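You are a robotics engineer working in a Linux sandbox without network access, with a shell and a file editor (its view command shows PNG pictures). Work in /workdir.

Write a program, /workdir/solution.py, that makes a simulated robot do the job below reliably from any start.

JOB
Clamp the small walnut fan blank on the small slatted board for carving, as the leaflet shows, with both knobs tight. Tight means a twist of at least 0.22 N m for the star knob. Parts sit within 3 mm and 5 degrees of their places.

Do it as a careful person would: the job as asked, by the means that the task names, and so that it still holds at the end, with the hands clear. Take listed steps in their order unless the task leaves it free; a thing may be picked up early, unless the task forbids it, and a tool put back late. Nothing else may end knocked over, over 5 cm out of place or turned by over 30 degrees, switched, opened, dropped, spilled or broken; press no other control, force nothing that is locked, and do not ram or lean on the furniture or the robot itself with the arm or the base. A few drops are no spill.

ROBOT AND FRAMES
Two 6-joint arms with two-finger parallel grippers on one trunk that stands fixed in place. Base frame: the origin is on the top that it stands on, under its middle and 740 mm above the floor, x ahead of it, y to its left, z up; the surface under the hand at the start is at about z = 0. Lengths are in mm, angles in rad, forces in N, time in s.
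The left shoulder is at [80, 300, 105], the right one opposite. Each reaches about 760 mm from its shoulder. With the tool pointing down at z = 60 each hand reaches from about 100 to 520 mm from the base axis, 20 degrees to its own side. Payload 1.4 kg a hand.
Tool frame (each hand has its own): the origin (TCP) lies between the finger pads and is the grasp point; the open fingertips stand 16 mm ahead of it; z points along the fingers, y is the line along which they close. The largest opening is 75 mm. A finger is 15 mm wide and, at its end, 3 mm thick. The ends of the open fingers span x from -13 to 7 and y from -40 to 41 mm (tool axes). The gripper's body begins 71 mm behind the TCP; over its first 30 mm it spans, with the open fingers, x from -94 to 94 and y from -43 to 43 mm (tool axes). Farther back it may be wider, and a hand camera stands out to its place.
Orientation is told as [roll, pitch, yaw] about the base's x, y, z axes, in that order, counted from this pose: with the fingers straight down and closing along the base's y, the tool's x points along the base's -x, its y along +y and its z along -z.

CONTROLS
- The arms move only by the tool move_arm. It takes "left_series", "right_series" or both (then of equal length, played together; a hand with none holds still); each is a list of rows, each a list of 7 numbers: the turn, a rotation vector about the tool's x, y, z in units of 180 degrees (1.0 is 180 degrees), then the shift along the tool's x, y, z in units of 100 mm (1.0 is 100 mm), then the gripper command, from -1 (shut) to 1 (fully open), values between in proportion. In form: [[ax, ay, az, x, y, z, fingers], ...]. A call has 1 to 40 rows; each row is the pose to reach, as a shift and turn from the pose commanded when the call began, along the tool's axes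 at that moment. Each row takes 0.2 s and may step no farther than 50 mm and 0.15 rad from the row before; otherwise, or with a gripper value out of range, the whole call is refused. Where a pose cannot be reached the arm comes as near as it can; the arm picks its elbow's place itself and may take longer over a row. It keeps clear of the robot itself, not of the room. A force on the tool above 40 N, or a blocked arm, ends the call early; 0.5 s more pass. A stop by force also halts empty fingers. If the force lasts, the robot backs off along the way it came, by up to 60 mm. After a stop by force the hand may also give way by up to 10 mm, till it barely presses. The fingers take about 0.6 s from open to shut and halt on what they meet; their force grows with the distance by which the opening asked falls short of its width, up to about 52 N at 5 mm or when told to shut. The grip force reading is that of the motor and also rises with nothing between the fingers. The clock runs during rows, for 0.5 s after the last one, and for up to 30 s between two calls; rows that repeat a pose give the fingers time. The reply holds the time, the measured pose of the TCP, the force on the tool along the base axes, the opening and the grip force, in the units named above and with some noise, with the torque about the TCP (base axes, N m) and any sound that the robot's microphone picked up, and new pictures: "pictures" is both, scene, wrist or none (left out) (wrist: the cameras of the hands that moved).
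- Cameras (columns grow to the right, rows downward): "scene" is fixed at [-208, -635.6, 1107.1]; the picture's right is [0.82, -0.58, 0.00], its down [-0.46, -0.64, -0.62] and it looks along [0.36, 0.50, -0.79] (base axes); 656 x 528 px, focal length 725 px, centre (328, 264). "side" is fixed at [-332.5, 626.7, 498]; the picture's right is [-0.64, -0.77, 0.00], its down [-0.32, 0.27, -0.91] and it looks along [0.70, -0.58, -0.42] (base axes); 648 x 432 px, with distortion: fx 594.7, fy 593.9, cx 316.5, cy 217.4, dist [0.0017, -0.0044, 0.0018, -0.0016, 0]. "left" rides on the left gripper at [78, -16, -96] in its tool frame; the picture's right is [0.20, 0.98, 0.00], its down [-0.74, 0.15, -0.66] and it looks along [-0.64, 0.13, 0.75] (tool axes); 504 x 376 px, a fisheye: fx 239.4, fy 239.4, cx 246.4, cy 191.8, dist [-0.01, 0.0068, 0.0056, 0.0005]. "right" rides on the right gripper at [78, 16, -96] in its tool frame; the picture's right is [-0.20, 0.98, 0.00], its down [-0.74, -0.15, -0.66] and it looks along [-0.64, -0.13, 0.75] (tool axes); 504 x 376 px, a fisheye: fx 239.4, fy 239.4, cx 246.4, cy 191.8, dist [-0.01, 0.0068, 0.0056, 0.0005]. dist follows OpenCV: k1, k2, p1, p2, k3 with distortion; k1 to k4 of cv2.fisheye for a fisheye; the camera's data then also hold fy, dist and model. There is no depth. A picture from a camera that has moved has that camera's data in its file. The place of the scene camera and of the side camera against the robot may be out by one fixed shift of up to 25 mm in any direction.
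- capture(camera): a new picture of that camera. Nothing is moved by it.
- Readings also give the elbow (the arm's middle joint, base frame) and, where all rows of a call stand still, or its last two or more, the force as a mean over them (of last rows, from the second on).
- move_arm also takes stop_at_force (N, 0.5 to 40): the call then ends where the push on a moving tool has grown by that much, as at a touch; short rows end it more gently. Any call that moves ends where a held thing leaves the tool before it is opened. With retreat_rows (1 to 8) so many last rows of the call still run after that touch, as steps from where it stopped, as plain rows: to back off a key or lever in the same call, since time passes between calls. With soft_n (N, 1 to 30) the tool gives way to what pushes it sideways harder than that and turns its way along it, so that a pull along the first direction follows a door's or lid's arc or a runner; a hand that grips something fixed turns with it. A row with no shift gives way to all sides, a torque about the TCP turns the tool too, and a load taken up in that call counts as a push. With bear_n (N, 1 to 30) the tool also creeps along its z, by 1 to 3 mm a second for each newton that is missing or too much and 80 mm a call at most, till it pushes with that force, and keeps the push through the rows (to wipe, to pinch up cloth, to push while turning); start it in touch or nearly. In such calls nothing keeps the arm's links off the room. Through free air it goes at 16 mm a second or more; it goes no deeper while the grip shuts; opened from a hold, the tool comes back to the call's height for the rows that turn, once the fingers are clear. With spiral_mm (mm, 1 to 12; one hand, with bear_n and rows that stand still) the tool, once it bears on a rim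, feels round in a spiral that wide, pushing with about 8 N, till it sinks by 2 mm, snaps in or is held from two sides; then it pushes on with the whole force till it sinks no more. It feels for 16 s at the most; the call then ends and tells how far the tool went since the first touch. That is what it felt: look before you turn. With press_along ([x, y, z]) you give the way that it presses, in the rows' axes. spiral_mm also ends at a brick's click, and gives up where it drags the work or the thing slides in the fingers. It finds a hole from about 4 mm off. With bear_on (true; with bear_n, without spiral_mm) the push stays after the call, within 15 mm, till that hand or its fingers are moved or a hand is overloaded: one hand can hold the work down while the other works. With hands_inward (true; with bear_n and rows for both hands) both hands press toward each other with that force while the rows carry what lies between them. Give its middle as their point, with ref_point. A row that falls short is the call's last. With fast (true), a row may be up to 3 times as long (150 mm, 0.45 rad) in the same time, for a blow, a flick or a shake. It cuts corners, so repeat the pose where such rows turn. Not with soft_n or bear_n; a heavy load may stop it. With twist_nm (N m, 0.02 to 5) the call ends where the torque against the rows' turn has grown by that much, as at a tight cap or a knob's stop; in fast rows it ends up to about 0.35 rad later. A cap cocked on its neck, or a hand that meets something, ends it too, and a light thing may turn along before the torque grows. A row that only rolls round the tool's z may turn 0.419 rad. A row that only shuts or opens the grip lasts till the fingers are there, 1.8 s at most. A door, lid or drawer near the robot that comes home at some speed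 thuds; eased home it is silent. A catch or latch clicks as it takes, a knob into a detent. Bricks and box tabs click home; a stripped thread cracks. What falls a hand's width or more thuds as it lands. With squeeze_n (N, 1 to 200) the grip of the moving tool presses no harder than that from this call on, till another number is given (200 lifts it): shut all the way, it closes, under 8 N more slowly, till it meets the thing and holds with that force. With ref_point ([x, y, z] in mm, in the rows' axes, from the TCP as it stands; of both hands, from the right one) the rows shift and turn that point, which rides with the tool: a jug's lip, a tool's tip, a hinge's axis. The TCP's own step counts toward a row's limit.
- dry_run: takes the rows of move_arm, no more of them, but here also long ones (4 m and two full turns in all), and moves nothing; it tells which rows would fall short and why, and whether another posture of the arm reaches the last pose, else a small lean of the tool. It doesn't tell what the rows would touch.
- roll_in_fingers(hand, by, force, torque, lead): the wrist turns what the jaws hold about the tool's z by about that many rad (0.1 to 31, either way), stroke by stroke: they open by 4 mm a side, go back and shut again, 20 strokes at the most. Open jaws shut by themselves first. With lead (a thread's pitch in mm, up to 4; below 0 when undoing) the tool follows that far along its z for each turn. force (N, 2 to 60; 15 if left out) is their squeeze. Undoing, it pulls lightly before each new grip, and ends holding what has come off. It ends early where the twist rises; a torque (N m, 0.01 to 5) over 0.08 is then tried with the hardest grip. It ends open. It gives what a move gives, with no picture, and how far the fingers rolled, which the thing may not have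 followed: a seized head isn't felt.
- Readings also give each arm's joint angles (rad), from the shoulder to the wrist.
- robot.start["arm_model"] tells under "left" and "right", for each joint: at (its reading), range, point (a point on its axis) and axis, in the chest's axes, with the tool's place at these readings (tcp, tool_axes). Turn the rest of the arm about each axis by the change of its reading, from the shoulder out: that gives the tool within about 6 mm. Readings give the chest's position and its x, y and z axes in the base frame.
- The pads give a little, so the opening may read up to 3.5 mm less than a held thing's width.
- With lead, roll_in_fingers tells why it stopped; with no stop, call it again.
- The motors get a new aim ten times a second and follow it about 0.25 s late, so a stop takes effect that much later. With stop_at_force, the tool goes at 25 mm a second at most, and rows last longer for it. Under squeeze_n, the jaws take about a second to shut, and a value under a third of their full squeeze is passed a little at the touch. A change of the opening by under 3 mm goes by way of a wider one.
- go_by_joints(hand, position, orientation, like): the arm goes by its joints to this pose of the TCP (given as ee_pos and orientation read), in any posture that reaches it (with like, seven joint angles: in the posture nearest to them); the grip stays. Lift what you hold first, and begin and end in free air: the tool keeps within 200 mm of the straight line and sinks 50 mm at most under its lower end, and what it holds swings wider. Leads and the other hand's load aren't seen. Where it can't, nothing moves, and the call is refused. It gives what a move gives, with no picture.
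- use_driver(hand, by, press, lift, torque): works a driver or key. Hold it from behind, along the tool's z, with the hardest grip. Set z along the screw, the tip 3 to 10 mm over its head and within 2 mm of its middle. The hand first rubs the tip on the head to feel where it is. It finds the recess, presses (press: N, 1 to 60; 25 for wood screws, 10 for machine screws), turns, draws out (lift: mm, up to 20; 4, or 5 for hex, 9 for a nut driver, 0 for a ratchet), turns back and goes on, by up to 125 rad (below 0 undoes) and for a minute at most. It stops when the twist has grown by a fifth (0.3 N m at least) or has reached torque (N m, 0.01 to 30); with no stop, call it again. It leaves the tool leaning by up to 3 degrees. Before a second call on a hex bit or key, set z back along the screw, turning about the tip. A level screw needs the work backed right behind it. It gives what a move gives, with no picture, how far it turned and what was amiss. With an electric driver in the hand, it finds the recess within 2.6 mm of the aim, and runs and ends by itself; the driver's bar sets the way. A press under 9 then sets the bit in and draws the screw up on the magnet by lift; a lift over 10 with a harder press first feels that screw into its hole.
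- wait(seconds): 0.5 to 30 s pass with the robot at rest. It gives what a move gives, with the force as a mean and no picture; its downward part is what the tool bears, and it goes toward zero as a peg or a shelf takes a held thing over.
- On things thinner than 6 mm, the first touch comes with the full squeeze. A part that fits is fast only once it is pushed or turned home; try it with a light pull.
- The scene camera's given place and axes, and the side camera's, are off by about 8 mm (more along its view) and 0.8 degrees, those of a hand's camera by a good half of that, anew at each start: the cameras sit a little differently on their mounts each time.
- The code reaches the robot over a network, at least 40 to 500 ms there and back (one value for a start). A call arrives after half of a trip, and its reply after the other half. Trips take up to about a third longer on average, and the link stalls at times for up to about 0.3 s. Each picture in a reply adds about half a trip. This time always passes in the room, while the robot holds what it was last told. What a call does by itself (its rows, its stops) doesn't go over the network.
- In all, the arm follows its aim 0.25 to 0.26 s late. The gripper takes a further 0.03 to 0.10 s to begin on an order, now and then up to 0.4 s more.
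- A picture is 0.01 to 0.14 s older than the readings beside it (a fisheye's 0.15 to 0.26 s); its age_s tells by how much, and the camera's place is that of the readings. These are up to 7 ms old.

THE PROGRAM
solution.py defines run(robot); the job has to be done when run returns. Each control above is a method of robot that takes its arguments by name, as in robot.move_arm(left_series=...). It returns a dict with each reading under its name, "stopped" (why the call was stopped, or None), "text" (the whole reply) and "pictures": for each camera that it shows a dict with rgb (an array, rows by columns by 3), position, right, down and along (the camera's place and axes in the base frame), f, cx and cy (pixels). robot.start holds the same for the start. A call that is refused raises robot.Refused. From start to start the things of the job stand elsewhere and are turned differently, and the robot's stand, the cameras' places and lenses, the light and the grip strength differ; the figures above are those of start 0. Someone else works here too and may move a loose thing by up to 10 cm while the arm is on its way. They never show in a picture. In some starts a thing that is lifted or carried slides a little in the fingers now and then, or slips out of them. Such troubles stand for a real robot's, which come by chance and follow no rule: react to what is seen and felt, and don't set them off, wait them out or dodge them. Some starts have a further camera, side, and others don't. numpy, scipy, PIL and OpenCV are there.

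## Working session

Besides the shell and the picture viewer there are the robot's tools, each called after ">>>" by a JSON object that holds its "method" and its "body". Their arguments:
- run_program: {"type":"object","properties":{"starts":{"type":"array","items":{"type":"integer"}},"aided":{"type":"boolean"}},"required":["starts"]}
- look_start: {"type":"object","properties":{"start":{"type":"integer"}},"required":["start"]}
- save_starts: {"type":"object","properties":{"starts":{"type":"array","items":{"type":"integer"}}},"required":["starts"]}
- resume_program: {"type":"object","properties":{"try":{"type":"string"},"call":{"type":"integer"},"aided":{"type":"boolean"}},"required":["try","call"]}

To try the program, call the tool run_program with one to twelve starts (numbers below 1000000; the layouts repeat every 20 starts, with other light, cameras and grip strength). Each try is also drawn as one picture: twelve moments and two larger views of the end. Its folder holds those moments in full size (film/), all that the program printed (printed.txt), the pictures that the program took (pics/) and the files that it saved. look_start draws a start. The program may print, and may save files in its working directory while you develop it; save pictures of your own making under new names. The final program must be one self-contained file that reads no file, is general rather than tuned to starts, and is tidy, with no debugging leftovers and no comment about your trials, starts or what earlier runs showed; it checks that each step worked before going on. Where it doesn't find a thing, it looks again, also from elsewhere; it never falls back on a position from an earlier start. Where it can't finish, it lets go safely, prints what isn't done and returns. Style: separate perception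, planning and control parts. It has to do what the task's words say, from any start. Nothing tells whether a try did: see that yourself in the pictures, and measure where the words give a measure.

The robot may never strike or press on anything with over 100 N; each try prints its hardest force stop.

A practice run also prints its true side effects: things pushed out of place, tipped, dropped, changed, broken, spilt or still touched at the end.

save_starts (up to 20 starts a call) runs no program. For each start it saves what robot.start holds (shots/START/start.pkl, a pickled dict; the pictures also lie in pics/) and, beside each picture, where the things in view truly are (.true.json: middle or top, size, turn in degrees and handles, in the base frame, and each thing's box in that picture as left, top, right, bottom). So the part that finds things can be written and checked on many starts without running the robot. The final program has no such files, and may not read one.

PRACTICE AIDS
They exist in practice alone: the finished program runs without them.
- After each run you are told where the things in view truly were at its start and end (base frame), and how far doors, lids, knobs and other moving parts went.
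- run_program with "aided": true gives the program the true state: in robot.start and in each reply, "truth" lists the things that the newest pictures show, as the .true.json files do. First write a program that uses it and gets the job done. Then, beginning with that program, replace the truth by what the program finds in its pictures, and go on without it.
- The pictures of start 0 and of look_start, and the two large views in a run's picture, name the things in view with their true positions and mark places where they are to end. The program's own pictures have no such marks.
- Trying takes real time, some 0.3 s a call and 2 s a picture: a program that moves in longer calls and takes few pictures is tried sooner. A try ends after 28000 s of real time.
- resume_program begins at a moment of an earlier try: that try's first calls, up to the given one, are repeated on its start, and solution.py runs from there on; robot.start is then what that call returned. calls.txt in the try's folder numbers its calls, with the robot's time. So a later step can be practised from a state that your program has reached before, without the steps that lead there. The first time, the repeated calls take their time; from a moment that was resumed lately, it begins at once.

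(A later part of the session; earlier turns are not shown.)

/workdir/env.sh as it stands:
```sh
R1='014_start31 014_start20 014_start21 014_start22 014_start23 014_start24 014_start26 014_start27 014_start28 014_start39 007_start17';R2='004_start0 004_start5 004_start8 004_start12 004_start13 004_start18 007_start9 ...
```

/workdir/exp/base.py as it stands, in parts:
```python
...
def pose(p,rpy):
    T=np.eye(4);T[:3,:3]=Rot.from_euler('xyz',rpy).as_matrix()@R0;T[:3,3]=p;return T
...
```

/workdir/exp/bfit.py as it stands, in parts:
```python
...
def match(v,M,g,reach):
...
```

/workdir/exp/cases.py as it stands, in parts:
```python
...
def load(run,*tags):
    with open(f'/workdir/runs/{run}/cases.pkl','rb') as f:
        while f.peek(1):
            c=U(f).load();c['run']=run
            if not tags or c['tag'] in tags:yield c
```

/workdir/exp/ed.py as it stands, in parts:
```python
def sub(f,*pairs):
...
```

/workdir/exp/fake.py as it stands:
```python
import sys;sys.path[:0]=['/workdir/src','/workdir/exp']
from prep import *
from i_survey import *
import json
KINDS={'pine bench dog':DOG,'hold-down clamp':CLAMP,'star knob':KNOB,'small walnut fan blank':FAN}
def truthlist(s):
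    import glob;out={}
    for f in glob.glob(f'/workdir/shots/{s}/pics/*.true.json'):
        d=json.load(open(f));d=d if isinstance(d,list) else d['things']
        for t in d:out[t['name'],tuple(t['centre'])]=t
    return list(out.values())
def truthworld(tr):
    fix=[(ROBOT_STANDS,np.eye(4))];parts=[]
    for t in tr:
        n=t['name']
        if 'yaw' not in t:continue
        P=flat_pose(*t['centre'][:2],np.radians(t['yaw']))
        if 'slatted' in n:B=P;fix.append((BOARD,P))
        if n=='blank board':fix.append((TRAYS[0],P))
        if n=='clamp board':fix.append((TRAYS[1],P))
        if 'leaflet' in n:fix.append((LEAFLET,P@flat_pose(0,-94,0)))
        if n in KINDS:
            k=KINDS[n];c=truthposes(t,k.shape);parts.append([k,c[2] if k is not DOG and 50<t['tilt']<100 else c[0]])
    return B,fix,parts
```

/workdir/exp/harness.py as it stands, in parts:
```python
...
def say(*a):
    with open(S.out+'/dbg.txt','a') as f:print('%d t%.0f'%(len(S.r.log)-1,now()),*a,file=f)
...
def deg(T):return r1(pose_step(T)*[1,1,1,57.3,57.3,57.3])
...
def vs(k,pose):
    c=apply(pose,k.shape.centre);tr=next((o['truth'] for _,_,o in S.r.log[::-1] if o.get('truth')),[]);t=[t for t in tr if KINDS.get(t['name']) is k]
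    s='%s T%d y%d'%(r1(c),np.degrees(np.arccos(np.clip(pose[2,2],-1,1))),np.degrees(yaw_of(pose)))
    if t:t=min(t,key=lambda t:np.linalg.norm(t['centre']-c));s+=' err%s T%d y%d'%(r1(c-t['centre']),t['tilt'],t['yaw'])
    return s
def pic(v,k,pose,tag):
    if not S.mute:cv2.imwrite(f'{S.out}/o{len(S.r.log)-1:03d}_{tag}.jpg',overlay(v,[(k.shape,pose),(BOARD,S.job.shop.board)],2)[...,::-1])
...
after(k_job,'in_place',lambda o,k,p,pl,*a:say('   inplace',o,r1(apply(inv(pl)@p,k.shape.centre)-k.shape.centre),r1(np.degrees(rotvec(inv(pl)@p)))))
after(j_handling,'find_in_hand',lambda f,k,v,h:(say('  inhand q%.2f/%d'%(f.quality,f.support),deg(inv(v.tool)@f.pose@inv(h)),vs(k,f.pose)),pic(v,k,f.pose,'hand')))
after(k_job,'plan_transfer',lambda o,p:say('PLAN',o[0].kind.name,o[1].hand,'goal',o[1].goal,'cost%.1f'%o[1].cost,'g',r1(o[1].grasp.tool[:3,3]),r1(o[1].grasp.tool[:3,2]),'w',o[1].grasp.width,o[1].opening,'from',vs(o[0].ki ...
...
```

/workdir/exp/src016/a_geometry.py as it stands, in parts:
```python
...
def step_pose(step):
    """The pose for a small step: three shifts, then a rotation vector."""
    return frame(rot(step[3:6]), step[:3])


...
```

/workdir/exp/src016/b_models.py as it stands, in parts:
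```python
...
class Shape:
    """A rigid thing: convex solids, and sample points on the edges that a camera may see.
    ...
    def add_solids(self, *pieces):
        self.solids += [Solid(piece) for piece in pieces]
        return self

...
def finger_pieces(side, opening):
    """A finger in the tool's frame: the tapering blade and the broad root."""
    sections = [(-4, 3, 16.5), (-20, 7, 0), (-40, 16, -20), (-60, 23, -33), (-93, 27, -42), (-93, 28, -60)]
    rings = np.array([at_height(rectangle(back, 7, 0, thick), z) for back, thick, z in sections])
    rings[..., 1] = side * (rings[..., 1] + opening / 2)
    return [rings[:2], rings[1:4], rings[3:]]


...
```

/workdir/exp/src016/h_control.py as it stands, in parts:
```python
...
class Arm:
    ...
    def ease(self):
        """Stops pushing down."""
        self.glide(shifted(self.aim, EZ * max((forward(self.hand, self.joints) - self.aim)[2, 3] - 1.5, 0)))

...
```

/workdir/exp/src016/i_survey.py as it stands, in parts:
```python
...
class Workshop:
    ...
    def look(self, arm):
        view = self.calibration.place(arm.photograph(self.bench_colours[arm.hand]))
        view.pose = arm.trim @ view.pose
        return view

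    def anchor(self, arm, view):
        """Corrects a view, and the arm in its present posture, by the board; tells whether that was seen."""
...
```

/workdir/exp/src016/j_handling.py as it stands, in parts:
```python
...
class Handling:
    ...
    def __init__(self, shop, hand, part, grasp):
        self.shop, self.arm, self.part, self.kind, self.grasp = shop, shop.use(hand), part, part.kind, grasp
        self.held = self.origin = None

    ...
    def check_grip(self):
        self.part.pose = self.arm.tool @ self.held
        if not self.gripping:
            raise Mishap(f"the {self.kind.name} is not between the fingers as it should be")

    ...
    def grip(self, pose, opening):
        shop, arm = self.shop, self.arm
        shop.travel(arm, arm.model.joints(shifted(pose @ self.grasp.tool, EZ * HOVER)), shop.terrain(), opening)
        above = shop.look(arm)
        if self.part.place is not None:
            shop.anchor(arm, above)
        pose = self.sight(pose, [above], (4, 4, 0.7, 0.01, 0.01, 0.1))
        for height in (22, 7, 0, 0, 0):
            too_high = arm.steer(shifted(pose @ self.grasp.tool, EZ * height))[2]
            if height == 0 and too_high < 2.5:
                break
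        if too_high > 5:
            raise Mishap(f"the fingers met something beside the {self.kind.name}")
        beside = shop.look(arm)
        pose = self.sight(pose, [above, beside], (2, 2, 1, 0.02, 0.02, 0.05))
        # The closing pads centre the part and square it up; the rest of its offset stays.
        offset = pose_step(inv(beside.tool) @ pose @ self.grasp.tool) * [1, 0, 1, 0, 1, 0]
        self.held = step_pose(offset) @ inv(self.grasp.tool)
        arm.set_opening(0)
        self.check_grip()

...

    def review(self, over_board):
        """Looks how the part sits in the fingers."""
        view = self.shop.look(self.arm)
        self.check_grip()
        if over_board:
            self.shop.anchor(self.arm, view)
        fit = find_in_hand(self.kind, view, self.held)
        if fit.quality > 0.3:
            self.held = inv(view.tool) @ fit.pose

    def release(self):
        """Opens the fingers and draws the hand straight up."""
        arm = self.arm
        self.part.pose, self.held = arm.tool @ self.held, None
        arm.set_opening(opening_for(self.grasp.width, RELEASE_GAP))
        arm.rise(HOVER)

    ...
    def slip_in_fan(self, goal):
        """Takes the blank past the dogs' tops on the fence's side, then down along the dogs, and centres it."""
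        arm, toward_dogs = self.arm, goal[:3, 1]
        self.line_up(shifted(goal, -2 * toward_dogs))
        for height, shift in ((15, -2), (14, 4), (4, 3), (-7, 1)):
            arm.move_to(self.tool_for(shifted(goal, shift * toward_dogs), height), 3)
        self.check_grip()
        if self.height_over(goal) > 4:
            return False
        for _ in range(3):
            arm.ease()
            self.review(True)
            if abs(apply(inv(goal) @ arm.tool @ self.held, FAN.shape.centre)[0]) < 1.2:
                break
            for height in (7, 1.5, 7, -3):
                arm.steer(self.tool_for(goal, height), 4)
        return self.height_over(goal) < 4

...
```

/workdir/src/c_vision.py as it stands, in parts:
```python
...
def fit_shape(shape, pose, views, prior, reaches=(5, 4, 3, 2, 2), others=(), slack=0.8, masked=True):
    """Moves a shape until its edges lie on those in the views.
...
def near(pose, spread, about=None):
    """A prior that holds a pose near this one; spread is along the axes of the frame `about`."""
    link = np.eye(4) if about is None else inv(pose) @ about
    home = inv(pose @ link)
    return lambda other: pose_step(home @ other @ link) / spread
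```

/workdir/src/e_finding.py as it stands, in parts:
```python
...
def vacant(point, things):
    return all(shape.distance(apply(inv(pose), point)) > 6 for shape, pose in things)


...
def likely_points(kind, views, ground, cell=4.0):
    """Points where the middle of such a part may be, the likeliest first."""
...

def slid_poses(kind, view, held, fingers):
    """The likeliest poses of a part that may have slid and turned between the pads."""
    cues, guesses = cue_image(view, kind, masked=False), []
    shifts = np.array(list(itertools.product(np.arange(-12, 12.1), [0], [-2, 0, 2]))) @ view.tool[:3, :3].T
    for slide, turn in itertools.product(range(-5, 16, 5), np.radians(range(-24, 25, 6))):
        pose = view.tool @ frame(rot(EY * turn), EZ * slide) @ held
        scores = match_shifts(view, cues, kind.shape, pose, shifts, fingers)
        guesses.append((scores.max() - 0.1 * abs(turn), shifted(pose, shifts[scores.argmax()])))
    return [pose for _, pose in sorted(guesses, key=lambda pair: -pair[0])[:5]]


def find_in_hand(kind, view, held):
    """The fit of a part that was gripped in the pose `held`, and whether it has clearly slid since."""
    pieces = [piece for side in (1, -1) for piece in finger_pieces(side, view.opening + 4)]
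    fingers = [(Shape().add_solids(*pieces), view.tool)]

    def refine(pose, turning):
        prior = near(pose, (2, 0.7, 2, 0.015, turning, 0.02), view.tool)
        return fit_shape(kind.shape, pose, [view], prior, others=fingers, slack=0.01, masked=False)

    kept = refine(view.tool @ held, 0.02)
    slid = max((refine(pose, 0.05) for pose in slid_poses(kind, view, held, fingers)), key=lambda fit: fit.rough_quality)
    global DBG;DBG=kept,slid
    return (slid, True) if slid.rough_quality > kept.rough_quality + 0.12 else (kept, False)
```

```bash
cd /workdir && . ./env.sh && PYTHONPATH=exp python3 - <<'EOF'
from ed import sub
sub('e_finding.py',('def find_in_hand(',None),'''def find_in_hand(kind, view, held, suspicion):
    """The fit of a part that was gripped in the pose `held`, and whether it has clearly slid since.

    The greater the suspicion, the less evidence it takes; with none, no slide is looked for.
    """
    pieces = [piece for side in (1, -1) for piece in finger_pieces(side, view.opening + 4)]
    fingers = [(Shape().add_solids(*pieces), view.tool)]

    def refine(pose, turning):
        prior = near(pose, (2, 0.7, 2, 0.015, turning, 0.02), view.tool)
        return fit_shape(kind.shape, pose, [view], prior, others=fingers, slack=0.01, masked=False)

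    kept = refine(view.tool @ held, 0.02)
    if suspicion:
        slid = max((refine(pose, 0.05) for pose in slid_poses(kind, view, held, fingers)), key=lambda fit: fit.rough_quality)
        if (slid.rough_quality - kept.rough_quality) * suspicion > SLIDE_EVIDENCE[kind]:
            return slid, True
    return kept, False
''','''def slid_poses(''','''SLIDE_EVIDENCE = {DOG: 0.3, FAN: 0.15, CLAMP: 0.24, KNOB: 0.15}


def slid_poses(''')
sub('j_handling.py',('    def review(','    def release('),'''    def review(self, over_board, suspicion=1.0):
        """Looks how the part sits in the fingers."""
        view = self.shop.look(self.arm)
        self.check_grip()
        if over_board:
            self.shop.anchor(self.arm, view)
        fit, slid = find_in_hand(self.kind, view, self.gripped, suspicion)
        if fit.quality > 0.3:
            self.held = inv(view.tool) @ fit.pose
            self.gripped = self.held if slid else self.gripped

''','self.held = self.origin = None','self.held = self.gripped = self.origin = None',
'self.held = step_pose(offset) @ inv(self.grasp.tool)','self.held = self.gripped = step_pose(offset) @ inv(self.grasp.tool)',
'''            arm.ease()
            self.review(True)''','''            arm.ease()
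            self.review(True, 0)''')
sub('exp/harness.py',"lambda f,k,v,h:(say('  inhand q%.2f/%d'%(f.quality,f.support),deg(inv(v.tool)@f.pose@inv(h)),vs(k,f.pose)),pic(v,k,f.pose,'hand'))","lambda o,k,v,h,s:(say('  inhand q%.2f/%d'%(o[0].quality,o[0].support),deg(inv(v.tool)@o[0].pose@inv(h)),vs(k,o[0].pose),'SLID'*o[1]),pic(v,k,o[0].pose,'hand'))")
EOF
python3 build.py dev
grep -E "PLAN|MISHAP|FOUND|ANYWHERE|END" runs/016_start43/dbg.txt | cut -c1-200 | sed -n 5,24p; echo; grep -E "PLAN|MISHAP|FOUND|ANYWHERE|END" runs/016_start40/dbg.txt | cut -c1-200
```

```text
built ok
127 t267 PLAN bench dog left goal 0 cost1.3 g [1.6 0.0 36.9] [-0.2 0.0 -1.0] w 24 46.0 from [253.3 283.1 19.0] T0 y2 to [408.8 -70.2 28.0] T0 y-165
153 t312 PLAN bench dog left goal None cost7.9 g [7.7 0.0 37.2] [-0.6 0.0 -0.8] w 24 46.0 from [211.1 -64.2 12.0] T90 y-174 to [190.0 140.0 19.0] T0 y-120
185 t383 FOUND bench dog [189.6 138.5 19.0] T0 y4 err[-0.4 -0.5 0.0] T0 y-100
185 t383 PLAN bench dog right goal 0 cost1.0 g [1.6 0.0 36.9] [-0.2 0.0 -1.0] w 24 46.0 from [189.6 138.5 19.0] T0 y-40 to [384.9 -139.7 28.0] T0 y134
213 t438 PLAN fan blank left goal 0 cost3.7 g [-64.9 31.7 20.8] [0.0 0.0 -1.0] w 58 75.0 from [419.8 224.9 18.8] T0 y171 to [345.9 -70.2 37.8] T0 y-90
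289 t572 MISHAP the fan blank does not sit in its place
302 t601 FOUND fan blank [345.1 -67.7 37.8] T0 y-90 err[-0.9 0.3 -0.2] T0 y-90
302 t601 PLAN clamp right goal 1 cost0.8 g [-4.5 0.0 35.8] [0.5 0.0 -0.9] w 22 44.0 from [210.7 -451.3 7.9] T18 y-157 to [327.3 -178.4 43.8] T0 y89
327 t646 PLAN clamp right goal None cost20.9 g [-8.0 -9.0 28.0] [0.0 1.0 0.0] w 12 34.0 from [457.8 -359.0 10.8] T90 y-72 to [190.0 -140.0 10.8] T89 y119
359 t714 FOUND clamp [190.8 -141.5 12.8] T98 y119 err[0.8 -0.5 1.8] T90 y120
359 t714 PLAN clamp right goal None cost16.8 g [38.5 -7.8 28.0] [-0.5 0.9 0.0] w 12 23.0 from [190.8 -141.5 12.8] T98 y119 to [190.0 -70.0 40.7] T89 y29
389 t784 FOUND clamp [191.0 -75.6 40.7] T90 y-49 err[-0.0 -0.6 -0.3] T90 y-161
389 t784 PLAN clamp right goal None cost8.6 g [4.0 0.0 28.0] [-1.0 0.0 -0.0] w 22 44.0 from [191.0 -75.6 40.7] T90 y-49 to [190.0 -140.0 40.7] T89 y-59
422 t858 FOUND clamp [160.9 -93.9 16.8] T180 y122 err[-0.1 -0.9 -0.1] T180 y122
422 t858 PLAN clamp left goal 0 costinf g [-27.0 0.0 24.0] [0.0 0.0 1.0] w 22 44.0 from [160.9 -93.9 16.8] T180 y122 to [327.4 38.0 43.8] T0 y-90
422 t858 MISHAP no way to get hold of the clamp
435 t900 FOUND clamp [160.8 -93.8 16.8] T179 y121 err[-0.2 -0.8 -0.2] T180 y122
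435 t900 PLAN clamp left goal 0 costinf g [-27.0 0.0 24.0] [0.0 0.0 1.0] w 22 44.0 from [160.8 -93.8 16.8] T179 y121 to [327.4 38.0 43.8] T0 y-90
435 t900 MISHAP no way to get hold of the clamp
448 t940 FOUND clamp [160.7 -93.6 16.9] T180 y121 err[-0.3 -0.6 -0.1] T180 y122

84 t124 PLAN bench dog left goal 1 cost0.9 g [0.0 0.0 37.0] [0.0 0.0 -1.0] w 24 46.0 from [216.4 135.1 19.0] T0 y4 to [384.7 100.1 28.0] T0 y74
130 t213 MISHAP the bench dog does not sit in its place
144 t243 FOUND bench dog [302.8 281.7 40.0] T90 y18 err[55.8 29.7 21.0] T0 y138
144 t243 PLAN bench dog left goal 1 cost1.0 g [1.6 0.0 36.9] [-0.2 0.0 -1.0] w 24 46.0 from [195.5 375.9 19.0] T0 y56 to [384.7 100.1 28.0] T0 y74
189 t318 PLAN bench dog left goal 0 cost1.3 g [1.6 0.0 40.9] [-0.2 0.0 -1.0] w 24 46.0 from [248.8 252.7 19.0] T0 y20 to [408.5 30.5 28.0] T0 y-150
215 t354 PLAN bench dog left goal None cost7.8 g [-7.8 0.0 36.5] [0.9 0.0 -0.5] w 24 46.0 from [302.8 281.7 40.0] T90 y18 to [330.0 -210.0 28.0] T0 y-45
218 t366 MISHAP the bench dog is not where it was
231 t389 FOUND bench dog [422.8 209.4 27.0] T0 y0 err[38.8 109.4 -1.0] T0 y-20
231 t389 PLAN bench dog left goal 0 cost1.2 g [1.6 0.0 36.9] [-0.2 0.0 -1.0] w 24 46.0 from [422.8 209.4 27.0] T0 y89 to [384.5 -38.9 28.0] T0 y74
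235 t401 MISHAP the bench dog is not where it was
248 t423 FOUND bench dog [300.7 254.7 40.0] T90 y-149 err[-83.3 154.7 12.0] T0 y-20
248 t423 PLAN bench dog left goal None cost9.1 g [-9.0 0.0 28.0] [1.0 0.0 -0.0] w 24 46.0 from [300.7 254.7 40.0] T90 y-149 to [190.0 70.0 12.0] T89 y-90
251 t439 MISHAP the bench dog is not where it was
265 t463 FOUND bench dog [414.5 201.2 12.0] T90 y-63 err[30.5 101.2 -16.0] T0 y-20
265 t463 PLAN bench dog left goal 0 costinf g [-0.0 0.0 24.0] [0.0 0.0 1.0] w 24 46.0 from [414.5 201.2 12.0] T90 y-63 to [384.5 -38.9 28.0] T0 y-90
265 t463 MISHAP no way to get hold of the bench dog
279 t501 FOUND bench dog [422.4 70.0 46.0] T180 y177 err[11.4 -5.0 7.0] T90 y67
279 t501 PLAN bench dog right goal None cost9.9 g [6.9 0.0 1.2] [-0.8 0.0 0.6] w 13.5 35.5 from [422.4 70.0 46.0] T180 y-77 to [190.0 -70.0 17.6] T112 y120
285 t527 MISHAP the bench dog is not where it was
299 t552 FOUND bench dog [411.9 74.6 39.0] T90 y-26 err[0.9 -0.4 0.0] T90 y67
299 t552 PLAN bench dog left goal None cost11.2 g [-11.3 0.0 23.9] [0.9 0.0 0.3] w 24 35.0 from [411.9 74.6 39.0] T90 y-26 to [190.0 140.0 17.6] T112 y89
330 t614 FOUND bench dog [190.0 145.4 12.0] T90 y-87 err[1.0 1.4 0.0] T90 y0
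330 t614 PLAN bench dog right goal 0 cost4.2 g [7.7 0.0 41.2] [-0.6 0.0 -0.8] w 24 46.0 from [190.0 145.4 12.0] T90 y20 to [384.5 -38.9 28.0] T0 y-90
375 t688 PLAN fan blank left goal 0 cost2.0 g [29.3 65.9 20.8] [0.0 0.0 -1.0] w 58 75.0 from [399.5 320.9 18.8] T0 y-90 to [345.6 30.6 37.8] T0 y-90
434 t759 PLAN clamp right goal 1 cost1.2 g [-15.0 0.0 31.5] [0.5 0.0 -0.9] w 22 44.0 from [202.0 -174.5 7.9] T18 y167 to [326.9 -77.5 43.8] T0 y89
472 t820 PLAN clamp right goal None cost17.3 g [4.3 -10.3 28.0] [-0.8 0.6 0.0] w 12 34.0 from [401.1 -306.3 18.8] T90 y155 to [190.0 -140.0 40.7] T89 y29
480 t837 MISHAP the clamp is not where it was
494 t863 FOUND clamp [399.8 -307.7 20.0] T81 y156 err[-0.2 -2.7 0.0] T90 y156
494 t863 PLAN clamp right goal None cost20.2 g [18.8 -6.9 28.0] [-0.6 0.8 0.0] w 12 23.0 from [399.8 -307.7 20.0] T81 y156 to [190.0 -140.0 40.7] T89 y29
527 t929 ANYWHERE
720 t1280 MISHAP a clamp is nowhere to be seen
720 t1280 ANYWHERE
779 t1360 FOUND clamp [168.1 -99.4 10.8] T90 y130 err[0.1 -0.4 -0.2] T90 y131
779 t1360 PLAN clamp left goal None cost20.5 g [34.0 -9.0 28.0] [0.0 1.0 0.0] w 12 34.0 from [168.1 -99.4 10.8] T90 y130 to [380.0 280.0 19.8] T89 y90
814 t1429 FOUND clamp [380.7 282.7 18.8] T90 y90 err[1.7 0.7 -1.2] T90 y91
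814 t1429 PLAN clamp left goal None cost15.0 g [38.5 -7.8 28.0] [-0.5 0.9 0.0] w 12 34.0 from [380.7 282.7 18.8] T90 y90 to [190.0 -140.0 40.7] T89 y180
851 t1502 ANYWHERE
910 t1587 FOUND clamp [190.2 -182.7 10.7] T90 y-88 err[-0.8 0.3 -0.3] T90 y-88
910 t1587 PLAN clamp right goal None cost17.0 g [25.3 -10.3 28.0] [-0.8 0.6 0.0] w 12 34.0 from [190.2 -182.7 10.7] T90 y-88 to [190.0 -70.0 40.7] T89 y29
919 t1611 MISHAP the clamp is not where it was
932 t1633 FOUND clamp [190.7 -183.2 10.7] T90 y-88 err[-0.3 -0.2 -0.3] T90 y-88
932 t1633 PLAN clamp right goal None cost19.2 g [42.0 -13.9 28.0] [-0.5 0.9 0.0] w 12 34.0 from [190.7 -183.2 10.7] T90 y-88 to [190.0 -140.0 40.7] T89 y29
964 t1699 ANYWHERE
1023 t1783 FOUND clamp [196.4 -138.4 40.7] T90 y-122 err[-3.6 0.6 -0.3] T90 y-129
1023 t1783 PLAN clamp right goal None cost8.8 g [3.9 0.0 27.3] [-1.0 0.0 0.2] w 22 44.0 from [196.4 -138.4 40.7] T90 y-122 to [190.0 -140.0 40.7] T89 y-59
1056 t1849 FOUND clamp [190.4 -140.6 40.7] T90 y161 err[0.4 -0.6 -0.3] T90 y120
1056 t1849 PLAN clamp right goal 0 cost4.2 g [-6.1 0.0 33.8] [-0.8 0.0 -0.6] w 22 44.0 from [190.4 -140.6 40.7] T90 y161 to [327.2 138.9 43.8] T0 y-90
1094 t1916 PLAN star knob right goal 1 cost0.6 g [0.0 0.0 23.5] [0.0 0.0 -1.0] w 32 54.0 from [382.3 -227.4 21.1] T0 y66 to [326.9 -82.5 73.8] T0 y89
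1248 t2169 PLAN star knob right goal 0 cost3.1 g [-2.0 0.0 23.0] [0.5 0.0 -0.9] w 32 54.0 from [234.6 -319.6 13.1] T0 y-56 to [327.2 143.9 73.8] T0 y89
1418 t2451 END [] cpu231
```

```bash
cd /workdir && . ./env.sh && cat cl.py; cat > t31.py <<'EOF'
import pickle,sys,numpy as np
run,a,b,name=sys.argv[1],int(sys.argv[2]),int(sys.argv[3]),sys.argv[4]
L=pickle.load(open(f'runs/{run}/log.pkl','rb'))
for n in range(a,b+1):
    f,k,o=L[n]
    h=k.get('hand') or k.get('camera') or ('left' if 'left_series' in k else 'right' if 'right_series' in k else None)
    if f=='wait':continue
    s=f"{n} {f} {h} rows{len(k.get(h+'_series',[]))}"
    if h+'_ee_pos' in o:s+=f" {o[h+'_ee_pos']} w{o[h+'_gripper_width']}"
    print(s,[(t['centre'],t['tilt']) for t in o.get('truth') or [] if name in t['name'] and t['centre'][0]<300])
EOF
python3 t31.py 016_start40 506 520 clamp; python3 t31.py 016_start43 402 415 clamp; python3 t31.py 016_start40 832 842 clamp
```

```text
"cl.py run from to hand : calls with rows and readings"
import sys;sys.path[:0]=['/workdir/exp']
from dev import *
L=pickle.load(open(f'/workdir/runs/{sys.argv[1]}/log.pkl','rb'))
for spec in sys.argv[2:]:
  a,b,h=spec.split(',')
  for i in range(int(a),int(b)+1):
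    n,k,o=L[i]
    if n=='capture' or 'refused' in o:print(i,n,o.get('refused',''));continue
    rows=k.get(h+'_series')
    print(i,'t%.1f'%o['t'],n[:4],(len(rows),np.round(np.array(rows[-1])*[180,180,180,100,100,100,1],1).tolist()) if rows else '',o[h+'_ee_pos'],np.round(qof(h,o[h+'_joint angles']),3).tolist(),'F',o[h+'_force'],(o['stopped'] or '')[:70])
507 capture right rows0 [([191.0, -141.0, 78.0], 91)]
508 move_arm right rows6 [185.8, -151.7, 70.9] w11.2 [([192.0, -141.0, 57.0], 90)]
509 move_arm right rows3 [183.5, -150.9, 61.5] w11.2 [([190.0, -140.0, 47.0], 89)]
510 move_arm right rows3 [185.5, -150.7, 56.4] w11.2 [([192.0, -140.0, 42.0], 90)]
511 move_arm right rows1 [185.3, -151.1, 55.9] w23.0 [([191.0, -140.0, 41.0], 90)]
512 move_arm right rows6 [184.2, -150.7, 90.8] w23.0 [([191.0, -140.0, 41.0], 90)]
513 move_arm right rows4 [184.6, -150.7, 107.7] w23.0 [([191.0, -140.0, 41.0], 90)]
514 move_arm right rows24 [184.5, -175.6, 125.9] w74.9 [([191.0, -140.0, 41.0], 90)]
515 move_arm right rows14 [178.9, -158.8, 125.3] w74.9 [([191.0, -140.0, 41.0], 90)]
517 capture right rows0 [([191.0, -140.0, 41.0], 90)]
518 move_arm right rows10 [158.3, -110.7, 115.9] w74.9 [([191.0, -140.0, 41.0], 90)]
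520 capture right rows0 [([191.0, -140.0, 41.0], 90)]
402 capture right rows0 [([191.0, -139.0, 77.0], 91)]
403 move_arm right rows6 [191.7, -138.9, 52.6] w21.4 [([191.0, -139.0, 56.0], 91)]
404 move_arm right rows3 [190.5, -139.7, 44.1] w21.4 [([190.0, -141.0, 47.0], 90)]
405 move_arm right rows3 [190.3, -139.2, 37.6] w21.4 [([190.0, -140.0, 41.0], 90)]
406 move_arm right rows1 [190.2, -139.0, 36.6] w33.5 [([190.0, -140.0, 41.0], 90)]
407 move_arm right rows6 [190.1, -139.3, 70.2] w33.5 [([190.0, -140.0, 41.0], 90)]
408 move_arm right rows6 [190.3, -140.1, 104.1] w33.5 [([190.0, -140.0, 41.0], 90)]
409 move_arm right rows24 [200.7, -202.9, 120.7] w74.9 [([190.0, -140.0, 41.0], 90)]
410 move_arm right rows6 [197.1, -200.0, 104.2] w74.9 [([190.0, -140.0, 41.0], 90)]
412 capture right rows0 [([190.0, -140.0, 41.0], 90)]
413 move_arm right rows12 [162.8, -150.9, 114.2] w74.9 [([161.0, -93.0, 17.0], 180)]
415 capture right rows0 [([161.0, -93.0, 17.0], 180)]
832 move_arm left rows3 [210.0, -128.3, 67.6] w11.2 [([191.0, -141.0, 41.0], 90)]
833 move_arm left rows1 [210.4, -128.2, 67.5] w23.0 [([191.0, -141.0, 41.0], 90)]
834 move_arm left rows6 [210.6, -127.7, 98.7] w23.0 [([191.0, -141.0, 41.0], 90)]
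835 move_arm left rows1 [210.8, -127.3, 98.7] w23.0 [([191.0, -141.0, 41.0], 90)]
836 move_arm left rows19 [275.8, 387.7, 269.2] w23.0 [([191.0, -141.0, 41.0], 90)]
837 go_by_joints right rows0 [276.7, -390.4, 274.0] w74.9 [([191.0, -141.0, 41.0], 90)]
838 move_arm right rows23 [217.6, -193.7, 154.3] w74.9 [([191.0, -141.0, 41.0], 90)]
839 move_arm right rows6 [176.1, -160.7, 124.0] w74.9 [([191.0, -141.0, 41.0], 90)]
841 capture right rows0 [([191.0, -141.0, 41.0], 90)]
842 move_arm right rows10 [157.8, -111.4, 115.6] w74.9 [([191.0, -141.0, 41.0], 90)]
```

```bash
cd /workdir && . ./env.sh && for r in 40 41 42 43 44 46 47 48; do echo == $r; grep -E "ident bench|FOUND bench|SURVEY" runs/016_start$r/dbg.txt | sed -e 's/ t[0-9]* *ident bench dog//' | awk '{if($3=="FOUND"||$3=="SURVEY"){print "   ->",$0}else printf "%s(%s %s %s %s) ",$2,$3,$4,$5,$6}' | cut -c1-420; done; cat t19.py
```

```text
== 40
q0.68/156([248.8 252.7 18.8] T5) q0.68/144([216.4 135.1 18.7] T0) q0.69/156([195.5 375.9 19.0] T1) q0.49/123([326.5 -365.7 8.0] T86) q0.43/101([313.6 -264.0 26.1] T176) q0.42/81([460.4 -345.2 7.9] T89) q0.38/94([355.1 -367.2 9.6] T88)    -> 84 t124 SURVEY [350.1 30.6] -90.1 4 ['[399.5 320.9 18.8]', '[195.5 375.9 19.0]', '[216.4 135.1 19.0]', '[248.8 252.7 19.0]', '[202.0 -174.5 7.9]', '[401.1 -306.3 18.8]', '[382.3 -
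q0.49/95([393.6 119.2 43.9] T10) q0.41/26([281.5 260.6 20.1] T90) q0.45/28([264.4 231.6 46.4] T94) q0.54/33([302.8 281.7 39.4] T89) q0.35/45([316.3 201.7 8.6] T90)    -> 144 t243 FOUND bench dog [302.8 281.7 40.0] T90 y18 err[55.8 29.7 21.0] T0 y138
q0.50/74([422.8 209.4 27.9] T4) q0.48/60([428.4 206.8 19.1] T89) q0.40/75([286.9 387.2 24.3] T91) q0.42/47([276.5 439.6 16.0] T82) q0.39/72([292.9 397.7 18.5] T88)    -> 231 t389 FOUND bench dog [422.8 209.4 27.0] T0 y0 err[38.8 109.4 -1.0] T0 y-20
q0.43/17([419.9 73.4 43.7] T7) q0.55/26([300.7 254.7 40.4] T91) q0.37/92([434.9 202.9 8.6] T92) q0.39/99([435.6 202.9 8.8] T93) q0.37/79([306.6 202.4 9.8] T94)    -> 248 t423 FOUND bench dog [300.7 254.7 40.0] T90 y-149 err[-83.3 154.7 12.0] T0 y-20
q0.38/48([281.7 373.3 19.4] T93) q0.47/113([419.9 204.4 8.6] T95) q0.36/22([245.7 400.8 21.6] T2) q0.48/122([414.5 201.2 9.8] T87) q0.44/28([254.4 432.7 17.2] T90)    -> 265 t463 FOUND bench dog [414.5 201.2 12.0] T90 y-63 err[30.5 101.2 -16.0] T0 y-20
q0.53/28([422.4 70.0 43.6] T176) q0.37/95([440.0 201.6 10.4] T89) q0.38/38([301.1 334.9 45.5] T167) q0.40/70([289.4 202.1 7.8] T92) q0.38/98([396.3 199.7 10.2] T92)    -> 279 t501 FOUND bench dog [422.4 70.0 46.0] T180 y177 err[11.4 -5.0 7.0] T90 y67
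q0.86/219([411.9 74.6 38.4] T89) q0.31/80([463.7 183.8 14.0] T84) q0.36/64([467.9 241.7 13.6] T83) q0.29/37([452.2 -83.7 23.9] T84) q0.35/62([467.5 231.1 14.0] T85)    -> 299 t552 FOUND bench dog [411.9 74.6 39.0] T90 y-26 err[0.9 -0.4 0.0] T90 y67
q0.67/173([190.0 145.4 11.9] T89) q0.44/27([275.6 248.4 41.0] T89) q0.43/27([276.0 248.6 40.7] T89) q0.36/22([53.0 6.3 13.4] T91) q0.39/25([91.3 37.1 12.1] T84)    -> 330 t614 FOUND bench dog [190.0 145.4 12.0] T90 y-87 err[1.0 1.4 0.0] T90 y0
== 41
q0.73/133([250.9 579.0 20.2] T1) q0.73/164([469.7 196.5 19.2] T0) q0.77/125([196.5 500.8 19.6] T1) q0.46/111([367.8 -109.7 29.8] T167) q0.54/84([509.5 545.9 8.6] T92) q0.42/100([329.1 -214.4 10.9] T93) q0.42/81([280.6 537.1 38.9] T86)    -> 83 t130 SURVEY [350.7 181.2] -90.0 4 ['[495.5 494.8 18.2]', '[196.5 500.8 19.0]', '[250.9 579.0 19.0]', '[469.7 196.5 19.0]', '[210.7 -115.1 7.9]', '[216.5 83.0 7.9]', '[466.9 -66
== 42
q0.78/177([274.5 539.8 28.2] T0) q0.66/135([208.8 376.0 18.6] T1) q0.73/165([204.0 484.3 19.0] T0) q0.45/108([295.5 497.6 25.0] T89) q0.51/80([480.9 524.4 11.2] T98) q0.43/98([372.8 -160.9 22.2] T6) q0.34/81([475.3 85.2 11.2] T91)    -> 83 t124 SURVEY [361.4 129.5] -86.4 4 ['[430.0 479.8 18.8]', '[274.5 539.8 27.0]', '[204.0 484.3 19.0]', '[208.8 376.0 19.0]', '[284.9 -186.1 24.8]', '[215.6 -217.0 7.9]', '[351.9 -190
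== 43
q0.75/164([253.3 283.1 17.7] T1) q0.70/158([247.3 208.7 17.8] T2) q0.66/150([207.2 16.8 18.0] T1) q0.44/97([303.9 -360.0 21.1] T4) q0.43/105([374.0 -362.6 29.3] T172) q0.43/113([326.3 -462.1 9.1] T89) q0.45/115([302.0 341.7 11.8] T95)    -> 83 t153 SURVEY [350.4 -70.2] -90.0 4 ['[419.8 224.9 18.8]', '[253.3 283.1 19.0]', '[247.3 208.7 19.0]', '[207.2 16.8 19.0]', '[210.7 -451.3 7.9]', '[457.8 -359.0 10.8]', '[321.1 -
q0.54/136([211.1 -64.2 11.5] T89) q0.57/28([250.2 198.3 30.2] T91) q0.37/23([55.7 -18.3 12.3] T91) q0.53/135([211.2 -64.1 11.4] T88) q0.41/51([284.0 159.3 15.2] T87)    -> 101 t218 FOUND bench dog [211.1 -64.2 12.0] T90 y11 err[-0.9 -0.2 0.0] T90 y3
q0.67/145([189.6 138.5 18.8] T2) q0.45/28([291.3 279.3 22.4] T89) q0.40/90([282.6 154.8 19.5] T96) q0.53/32([262.9 329.9 18.5] T81) q0.49/31([245.4 295.6 12.7] T90)    -> 185 t383 FOUND bench dog [189.6 138.5 19.0] T0 y4 err[-0.4 -0.5 0.0] T0 y-100
== 44
q0.76/172([244.5 241.4 17.9] T2) q0.65/142([291.2 174.3 28.2] T0) q0.73/156([223.4 2.7 17.7] T1) q0.48/114([303.0 -364.1 25.6] T171) q0.49/113([269.4 353.5 14.4] T87) q0.41/68([226.0 -430.3 12.4] T86) q0.45/110([347.2 -460.4 10.2] T85)    -> 82 t124 SURVEY [350.5 -70.5] -90.1 4 ['[397.8 236.4 18.8]', '[244.5 241.4 19.0]', '[223.4 2.7 19.0]', '[291.2 174.3 29.0]', '[199.1 -383.8 7.9]', False, '[215.7 -462.7 13.1]', '[
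q0.56/46([290.0 163.4 20.6] T100) q0.71/166([191.0 43.2 11.6] T89) q0.34/81([285.8 100.6 25.5] T85) q0.39/91([283.0 104.6 24.0] T94) q0.38/20([50.4 -22.7 19.5] T1)    -> 100 t180 FOUND bench dog [191.0 43.2 12.0] T90 y-9 err[0.0 0.2 0.0] T90 y-142
q0.90/231([337.2 -312.5 21.3] T89) q0.46/28([328.8 -463.0 14.2] T87) q0.42/98([369.9 -364.4 27.1] T7) q0.49/32([418.0 -451.1 20.4] T87) q0.46/30([337.1 -459.1 21.7] T90)    -> 185 t324 FOUND bench dog [337.2 -312.5 20.0] T90 y137 err[0.2 -1.5 -1.0] T90 y60
== 46
q0.73/161([222.3 341.1 19.3] T1) q0.63/148([217.2 401.0 16.2] T2) q0.67/147([197.4 195.2 18.8] T2) q0.47/87([347.6 433.9 14.5] T92) q0.47/123([291.4 242.2 17.2] T92) q0.50/107([292.6 393.6 23.1] T91) q0.63/148([217.1 400.9 16.4] T2)    -> 84 t118 SURVEY [299.5 -7.6] 2.7 4 ['[401.0 314.2 18.8]', '[222.3 341.1 19.0]', '[197.4 195.2 19.0]', '[217.2 401.0 19.0]', '[382.6 -197.7 15.9]', '[475.9 -217.6 7.9]', '[231.2 -248.
== 47
q0.66/147([205.3 130.7 18.7] T1) q0.71/156([212.1 54.9 18.6] T1) q0.47/113([370.5 -458.5 24.6] T89) q0.73/182([480.4 156.4 19.4] T1) q0.43/104([477.8 150.5 13.9] T87) q0.45/112([307.4 -459.3 25.3] T85) q0.52/95([338.1 -559.8 11.9] T86)    -> 82 t117 SURVEY [311.1 -162.3] 177.8 4 ['[394.1 107.1 18.8]', '[480.4 156.4 19.0]', '[212.1 54.9 19.0]', '[205.3 130.7 19.0]', '[219.2 -350.9 7.9]', '[213.0 -434.3 7.9]', '[450.9 
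q0.70/130([213.7 225.9 11.3] T90) q0.38/49([296.5 226.8 12.4] T91) q0.42/105([274.6 41.2 19.1] T99) q0.37/47([324.8 227.7 10.7] T85) q0.38/49([332.4 228.6 11.7] T83)    -> 188 t291 FOUND bench dog [213.7 225.9 12.0] T90 y-15 err[-0.3 0.9 -0.0] T90 y95
q0.73/186([181.1 137.7 11.9] T90) q0.39/59([293.1 223.9 14.5] T88) q0.41/52([277.8 133.3 20.5] T101) q0.35/68([258.0 237.7 11.9] T85) q0.64/54([277.1 176.6 19.2] T92)    -> 244 t378 FOUND bench dog [181.1 137.7 12.0] T90 y31 err[1.1 0.7 0.0] T90 y0
== 48
q0.79/187([353.1 347.0 28.3] T179) q0.55/97([197.0 252.9 18.0] T5) q0.65/139([217.8 119.5 18.6] T0) q0.43/109([299.4 -264.4 28.3] T83) q0.39/98([373.9 -255.9 29.1] T88) q0.41/103([326.3 -362.9 8.6] T85) q0.41/108([345.8 434.0 12.8] T84)    -> 83 t133 SURVEY [348.0 26.9] -88.5 4 ['[455.9 337.9 19.3]', '[353.1 347.0 27.0]', '[217.8 119.5 19.0]', '[197.0 252.9 19.0]', '[222.5 -263.5 7.9]', '[169.2 -156.4 7.9]', '[340.2 
q0.63/157([187.5 61.4 10.0] T89) q0.63/21([370.3 98.2 38.4] T91) q0.48/49([261.6 242.2 42.2] T89) q0.65/160([187.9 61.2 11.0] T87) q0.38/36([184.6 -124.0 14.3] T84)    -> 184 t332 FOUND bench dog [187.9 61.2 12.0] T90 y-160 err[-0.1 -0.8 0.0] T90 y-30
"ranks of true parts among likely points, and identify results"
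import sys;sys.path.insert(0,'exp')
from ws import *
for r in sys.argv[1:]:
    w,V,S,tr=load(r);w.cloth=find_cloth(S,w.fixtures[:2]);out=[];t0=time.time();rec=[]
    for kind in (FAN,CLAMP,KNOB,DOG):
        T=[t for k,t in tr if k is kind];g=w.terrain()
        if kind is DOG:
            pts=[p for p in likely_points(kind,S,g) if vacant(p,w.things())]
            for n,p in enumerate(pts[:14]):
                f=identify(kind,p,S,g,w.things())
                if f:
                    e=min(np.linalg.norm(apply(f.pose,kind.shape.centre)-t['centre']) for t in T);rec.append((p,f,e))
            out.append('ranks'+str([next((n for n,p in enumerate(pts) if np.linalg.norm((p-t['centre'])[:2])<18),None) for t in T]))
            out.append('true'+str([round(f.quality*100) for _,f,e in rec if e<6])+' false'+str(sorted([round(f.quality*100) for _,f,e in rec if e>25])[-3:]))
            pickle.dump((rec,[(k.name,p.pose) for p in w.parts for k in [p.kind]]),open(f'v/dog_{r}.pkl','wb'));break
        P=find_parts(kind,S,g,w.things(),len(T))
        for part,p in zip([p for p in w.parts if p.kind is kind],P):part.pose=p
        out.append(kind.name.split()[-1][:2]+str([round(min([np.linalg.norm(apply(p,kind.shape.centre)-t['centre']) for p in P]+[99])) for t in T]))
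    print(r,*out,'%.0fs'%(time.time()-t0),flush=True)
```

```bash
cd /workdir && . ./env.sh && cat exp/vis.py | head -40; cat mont.py; cat > t32.py <<'EOF'
import sys;sys.path.insert(0,'exp')
from hc import *
run,n=sys.argv[1],int(sys.argv[2])
for c in cases.load(run,'find'):
    if c['n']==n:
        k,V,g,o,cnt,*rest=c['args'];print(k.name,rest,{tuple(t['centre']) for t in c['truth'] if KINDS.get(t['name']) is k})
        print(np.array([p for p in likely_points(k,V,g) if vacant(p,o)])[:14].tolist())
        cv2.imwrite('v/m.png',np.vstack([np.hstack([v.picture['rgb'] for v in V[i:i+2]]) for i in (0,2)])[...,::-1]);break
EOF
python3 t32.py 016_start40 144
```

```text
import sys,pickle;sys.path[:0]=['/workdir/src','/workdir']
from c_vision import *
from mont import mont
np.set_printoptions(precision=2,suppress=True,linewidth=170)
def overlay(view,items,z=3,half=None,centre=None,gamma=.75):
    im=cv2.resize((255*(view.picture['rgb']/255)**gamma).astype(np.uint8),None,fx=z,fy=z,interpolation=cv2.INTER_CUBIC)
    for shape,pose in items:
        t=trace(view,shape,pose)
        for p,o in zip(t.pixels,t.outline):
            if abs(p).max()<2000:cv2.circle(im,tuple((((p+.5)*z-.5)*16).astype(int)),10 if z>=2 else 4,(255,0,0) if o else (0,255,0),-1,cv2.LINE_8,4)
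    if half:
        c=view.project(apply(items[0][1],items[0][0].centre)) if centre is None else np.array(centre)
        c=np.clip(c,half,[504-half,376-half]);x,y=(c*z).astype(int);h=int(half*z);im=im[y-h:y+h,x-h:x+h]
    return np.ascontiguousarray(im)
def logviews(path):
    L=pickle.load(open(path+'/log.pkl','rb'));out=[];last={};lag={h:0 for h in HANDS}
    for i,(n,k,o) in enumerate(L):
        if 'left_ee_pos' in o:
            m=o
            for h in HANDS:
                s=-SIDE[h]*o[h+'_joint angles'][0]
                if h in last: lag[h]=np.clip(lag[h]+(s-last[h])/.002,-1,1)
                last[h]=s
        if n=='capture' and k['camera'] in HANDS:
            h=k['camera'];v=View(h,o['pictures'][h],inverse(h,tool_pose(m[h+'_ee_pos'],m[h+'_orientation'])),lag[h],m[h+'_gripper_width'],None);v.truth=o.get('truth');v.i=i;v.m=m;out.append(v)
    for h in HANDS:
        P=[v.picture for v in out if v.hand==h][:7]
        if P:b=bench_colour(P)
        for v in out:
            if v.hand==h:v.bench=b
    return L[0][2],out
import sys
from PIL import Image, ImageDraw
def mont(files,out,cols=3,scale=1.0,labels=None):
    ims=[Image.open(f).convert('RGB') if isinstance(f,str) else Image.fromarray(f) for f in files]
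    w=int(max(i.width for i in ims)*scale);h=int(max(i.height for i in ims)*scale)
    rows=(len(ims)+cols-1)//cols
    M=Image.new('RGB',(w*cols,h*rows))
    for k,i in enumerate(ims):
        if scale!=1: i=i.resize((int(i.width*scale),int(i.height*scale)),Image.LANCZOS)
        l=labels[k] if labels else (files[k][-22:] if isinstance(files[k],str) else str(k))
        ImageDraw.Draw(i).text((3,3),str(l),fill=(0,255,0))
        M.paste(i,((k%cols)*w,(k//cols)*h))
    M.save(out)
if __name__=='__main__':
    mont(sys.argv[4:],sys.argv[1],int(sys.argv[2]),float(sys.argv[3]))
bench dog [array([383.99,  99.32,  32.24]), 200] {(194.0, 375.0, 19.0), (389.0, 109.0, 37.0), (247.0, 252.0, 19.0)}
[[392.0, 116.0, 44.0], [300.0, 236.0, 44.0], [236.0, 268.0, 16.0], [320.0, -232.0, 44.0], [260.0, 236.0, 44.0], [216.0, 352.0, 44.0], [180.0, 388.0, 16.0], [80.0, -16.0, 44.0], [300.0, 276.0, 44.0], [292.0, 316.0, 44.0], [312.0, 200.0, 16.0], [256.0, 280.0, 16.0], [268.0, 260.0, 44.0], [468.0, 180.0, 16.0]]
```

View /workdir/v/m.png

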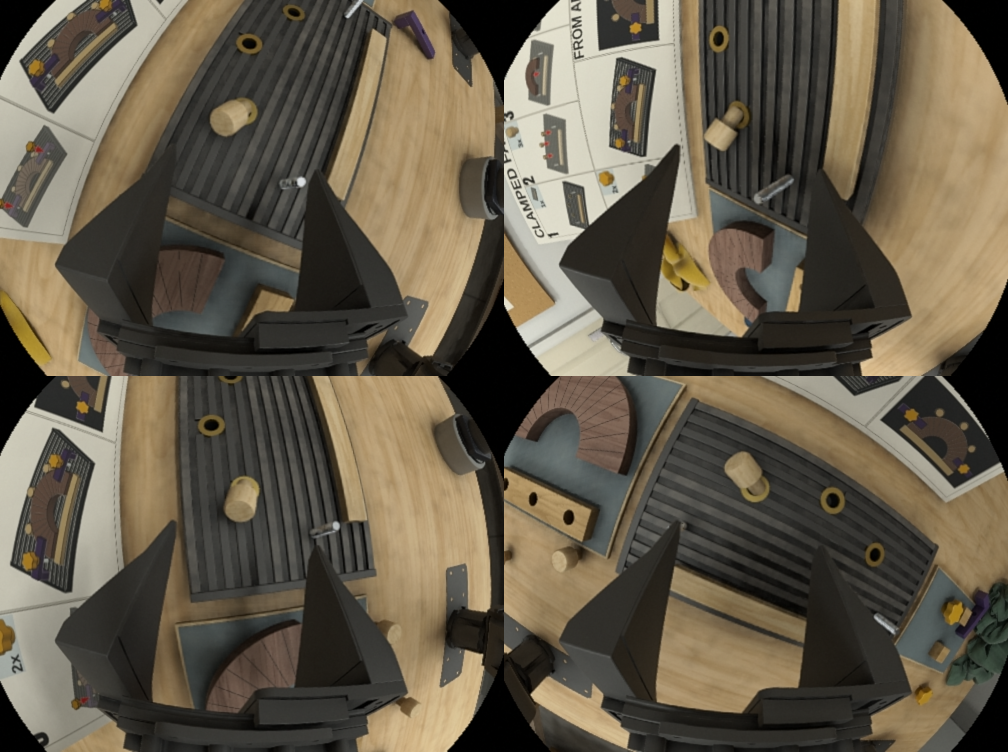

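```bash
cd /workdir && . ./env.sh && cat exp/fake.py | head -50; python3 - <<'EOF'
import sys;sys.path.insert(0,'exp')
from fake import *
for s in range(20):
    print(s,[(t['name'].split()[-1],[int(x) for x in t['centre']],t['tilt']) for t in truthlist(s) if t['name'] in KINDS and t['tilt'] not in (0,) and not (KINDS[t['name']] is CLAMP and abs(t['tilt']-19)<2)])
EOF
```

```text
import sys;sys.path[:0]=['/workdir/src','/workdir/exp']
from prep import *
from i_survey import *
import json
KINDS={'pine bench dog':DOG,'hold-down clamp':CLAMP,'star knob':KNOB,'small walnut fan blank':FAN}
def truthlist(s):
    import glob;out={}
    for f in glob.glob(f'/workdir/shots/{s}/pics/*.true.json'):
        d=json.load(open(f));d=d if isinstance(d,list) else d['things']
        for t in d:out[t['name'],tuple(t['centre'])]=t
    return list(out.values())
def truthworld(tr):
    fix=[(ROBOT_STANDS,np.eye(4))];parts=[]
    for t in tr:
        n=t['name']
        if 'yaw' not in t:continue
        P=flat_pose(*t['centre'][:2],np.radians(t['yaw']))
        if 'slatted' in n:B=P;fix.append((BOARD,P))
        if n=='blank board':fix.append((TRAYS[0],P))
        if n=='clamp board':fix.append((TRAYS[1],P))
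        if 'leaflet' in n:fix.append((LEAFLET,P@flat_pose(0,-94,0)))
        if n in KINDS:
            k=KINDS[n];c=truthposes(t,k.shape);parts.append([k,c[2] if k is not DOG and 50<t['tilt']<100 else c[0]])
    return B,fix,parts
0 [('clamp', [400, -305, 20], 90)]
1 [('blank', [495, 493, 18], 4), ('knob', [428, -135, 14], 60)]
2 []
3 [('clamp', [457, -358, 11], 90)]
4 [('clamp', [425, -418, 13], 26)]
5 [('dog', [171, 218, 12], 90), ('knob', [218, -307, 13], 180)]
6 []
7 []
8 [('blank', [456, 337, 19], 4), ('dog', [353, 346, 28], 180)]
9 []
10 [('clamp', [412, -416, 12], 11)]
11 [('dog', [234, 323, 12], 90)]
12 [('dog', [316, 527, 21], 90)]
13 []
14 [('clamp', [409, -170, 12], 11)]
15 [('dog', [315, 382, 28], 4)]
16 []
17 []
18 [('clamp', [258, -298, 13], 26)]
19 [('dog', [291, 334, 15], 102)]
```

```bash
cd /workdir && . ./env.sh && cat > t33.py <<'EOF'
"evidence of identify results by truth, from dbg.txt"
import sys,re,glob,pickle,numpy as np
R={}
for d in sorted(glob.glob(f'runs/{sys.argv[1]}*')):
    L=pickle.load(open(d+'/log.pkl','rb'))
    for l in open(d+'/dbg.txt'):
        m=re.match(r'(\d+) t\d+ +ident (.*) q([\d.]+)/(\d+) \[(.*)\]',l)
        if m:
            n=int(m[1]);k=m[2].split()[-1];q=float(m[3]);s=int(m[4]);p=np.array(m[5].split(),float)
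            T=[t['centre'] for _,_,o in L[(0 if n<90 else n-12):n+1] for t in o.get('truth') or [] if t['name'].endswith(k)]
            e=min([np.linalg.norm(p-t) for t in T]+[999])
            R.setdefault((k,n<90,'true' if e<4 else 'near' if e<30 else 'false'),[]).append(round(100*s/(s/max(q,.01)+100)))
for k in sorted(R):print(k,sorted(R[k])[-22:] if k[2]!='true' else sorted(R[k]))
EOF
python3 t33.py 016
```

```text
('clamp', False, 'false') [13, 15]
('clamp', False, 'near') [5, 5, 7, 9, 9, 15, 17, 22, 23, 23, 25, 33, 37]
('clamp', False, 'true') [10, 11, 14, 15, 15, 18, 19, 27, 29, 30, 30, 35, 40, 44, 47, 47, 49, 49, 49, 50, 52, 52, 54, 60, 60, 60, 61, 61, 61, 61, 62, 62, 62, 62, 62, 62, 62, 62, 63, 63, 63, 63, 66]
('clamp', True, 'near') [35]
('clamp', True, 'true') [54, 54, 58, 58, 58, 59, 59, 60, 60, 60, 61, 62, 63, 64, 64, 64, 64, 64, 66, 68]
('dog', False, 'false') [23, 23, 23, 24, 24, 25, 25, 25, 26, 26, 27, 27, 27, 27, 28, 28, 29, 29, 30, 30, 33, 34]
('dog', False, 'near') [12, 16, 18, 19, 25, 32]
('dog', False, 'true') [38, 39, 45, 46, 46, 46, 48, 50, 52, 62, 65]
('dog', True, 'false') [30, 30, 30, 30, 31, 31, 31, 31, 31, 32, 32, 32, 32, 33, 33, 33, 34, 34, 34, 34, 34, 35]
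('dog', True, 'near') [30]
('dog', True, 'true') [35, 44, 44, 44, 44, 45, 46, 46, 46, 46, 47, 47, 48, 48, 49, 49, 50, 50, 51, 51, 51, 52, 53, 54, 56]
('knob', False, 'false') [16, 18, 23, 24, 24, 26, 27, 27, 27, 27, 28, 28, 30, 31, 31, 31, 31, 31, 31, 33, 33, 37]
('knob', False, 'true') [35, 45, 52, 57, 59, 62, 65, 65]
('knob', True, 'false') [25, 26, 27, 27, 28, 29, 29, 31, 31, 31, 32, 33, 33, 34, 34, 35, 35, 35, 35, 36, 36, 39]
('knob', True, 'near') [52, 63]
('knob', True, 'true') [45, 52, 58, 58, 59, 59, 60, 61, 63, 63, 63, 63, 65, 65]
```

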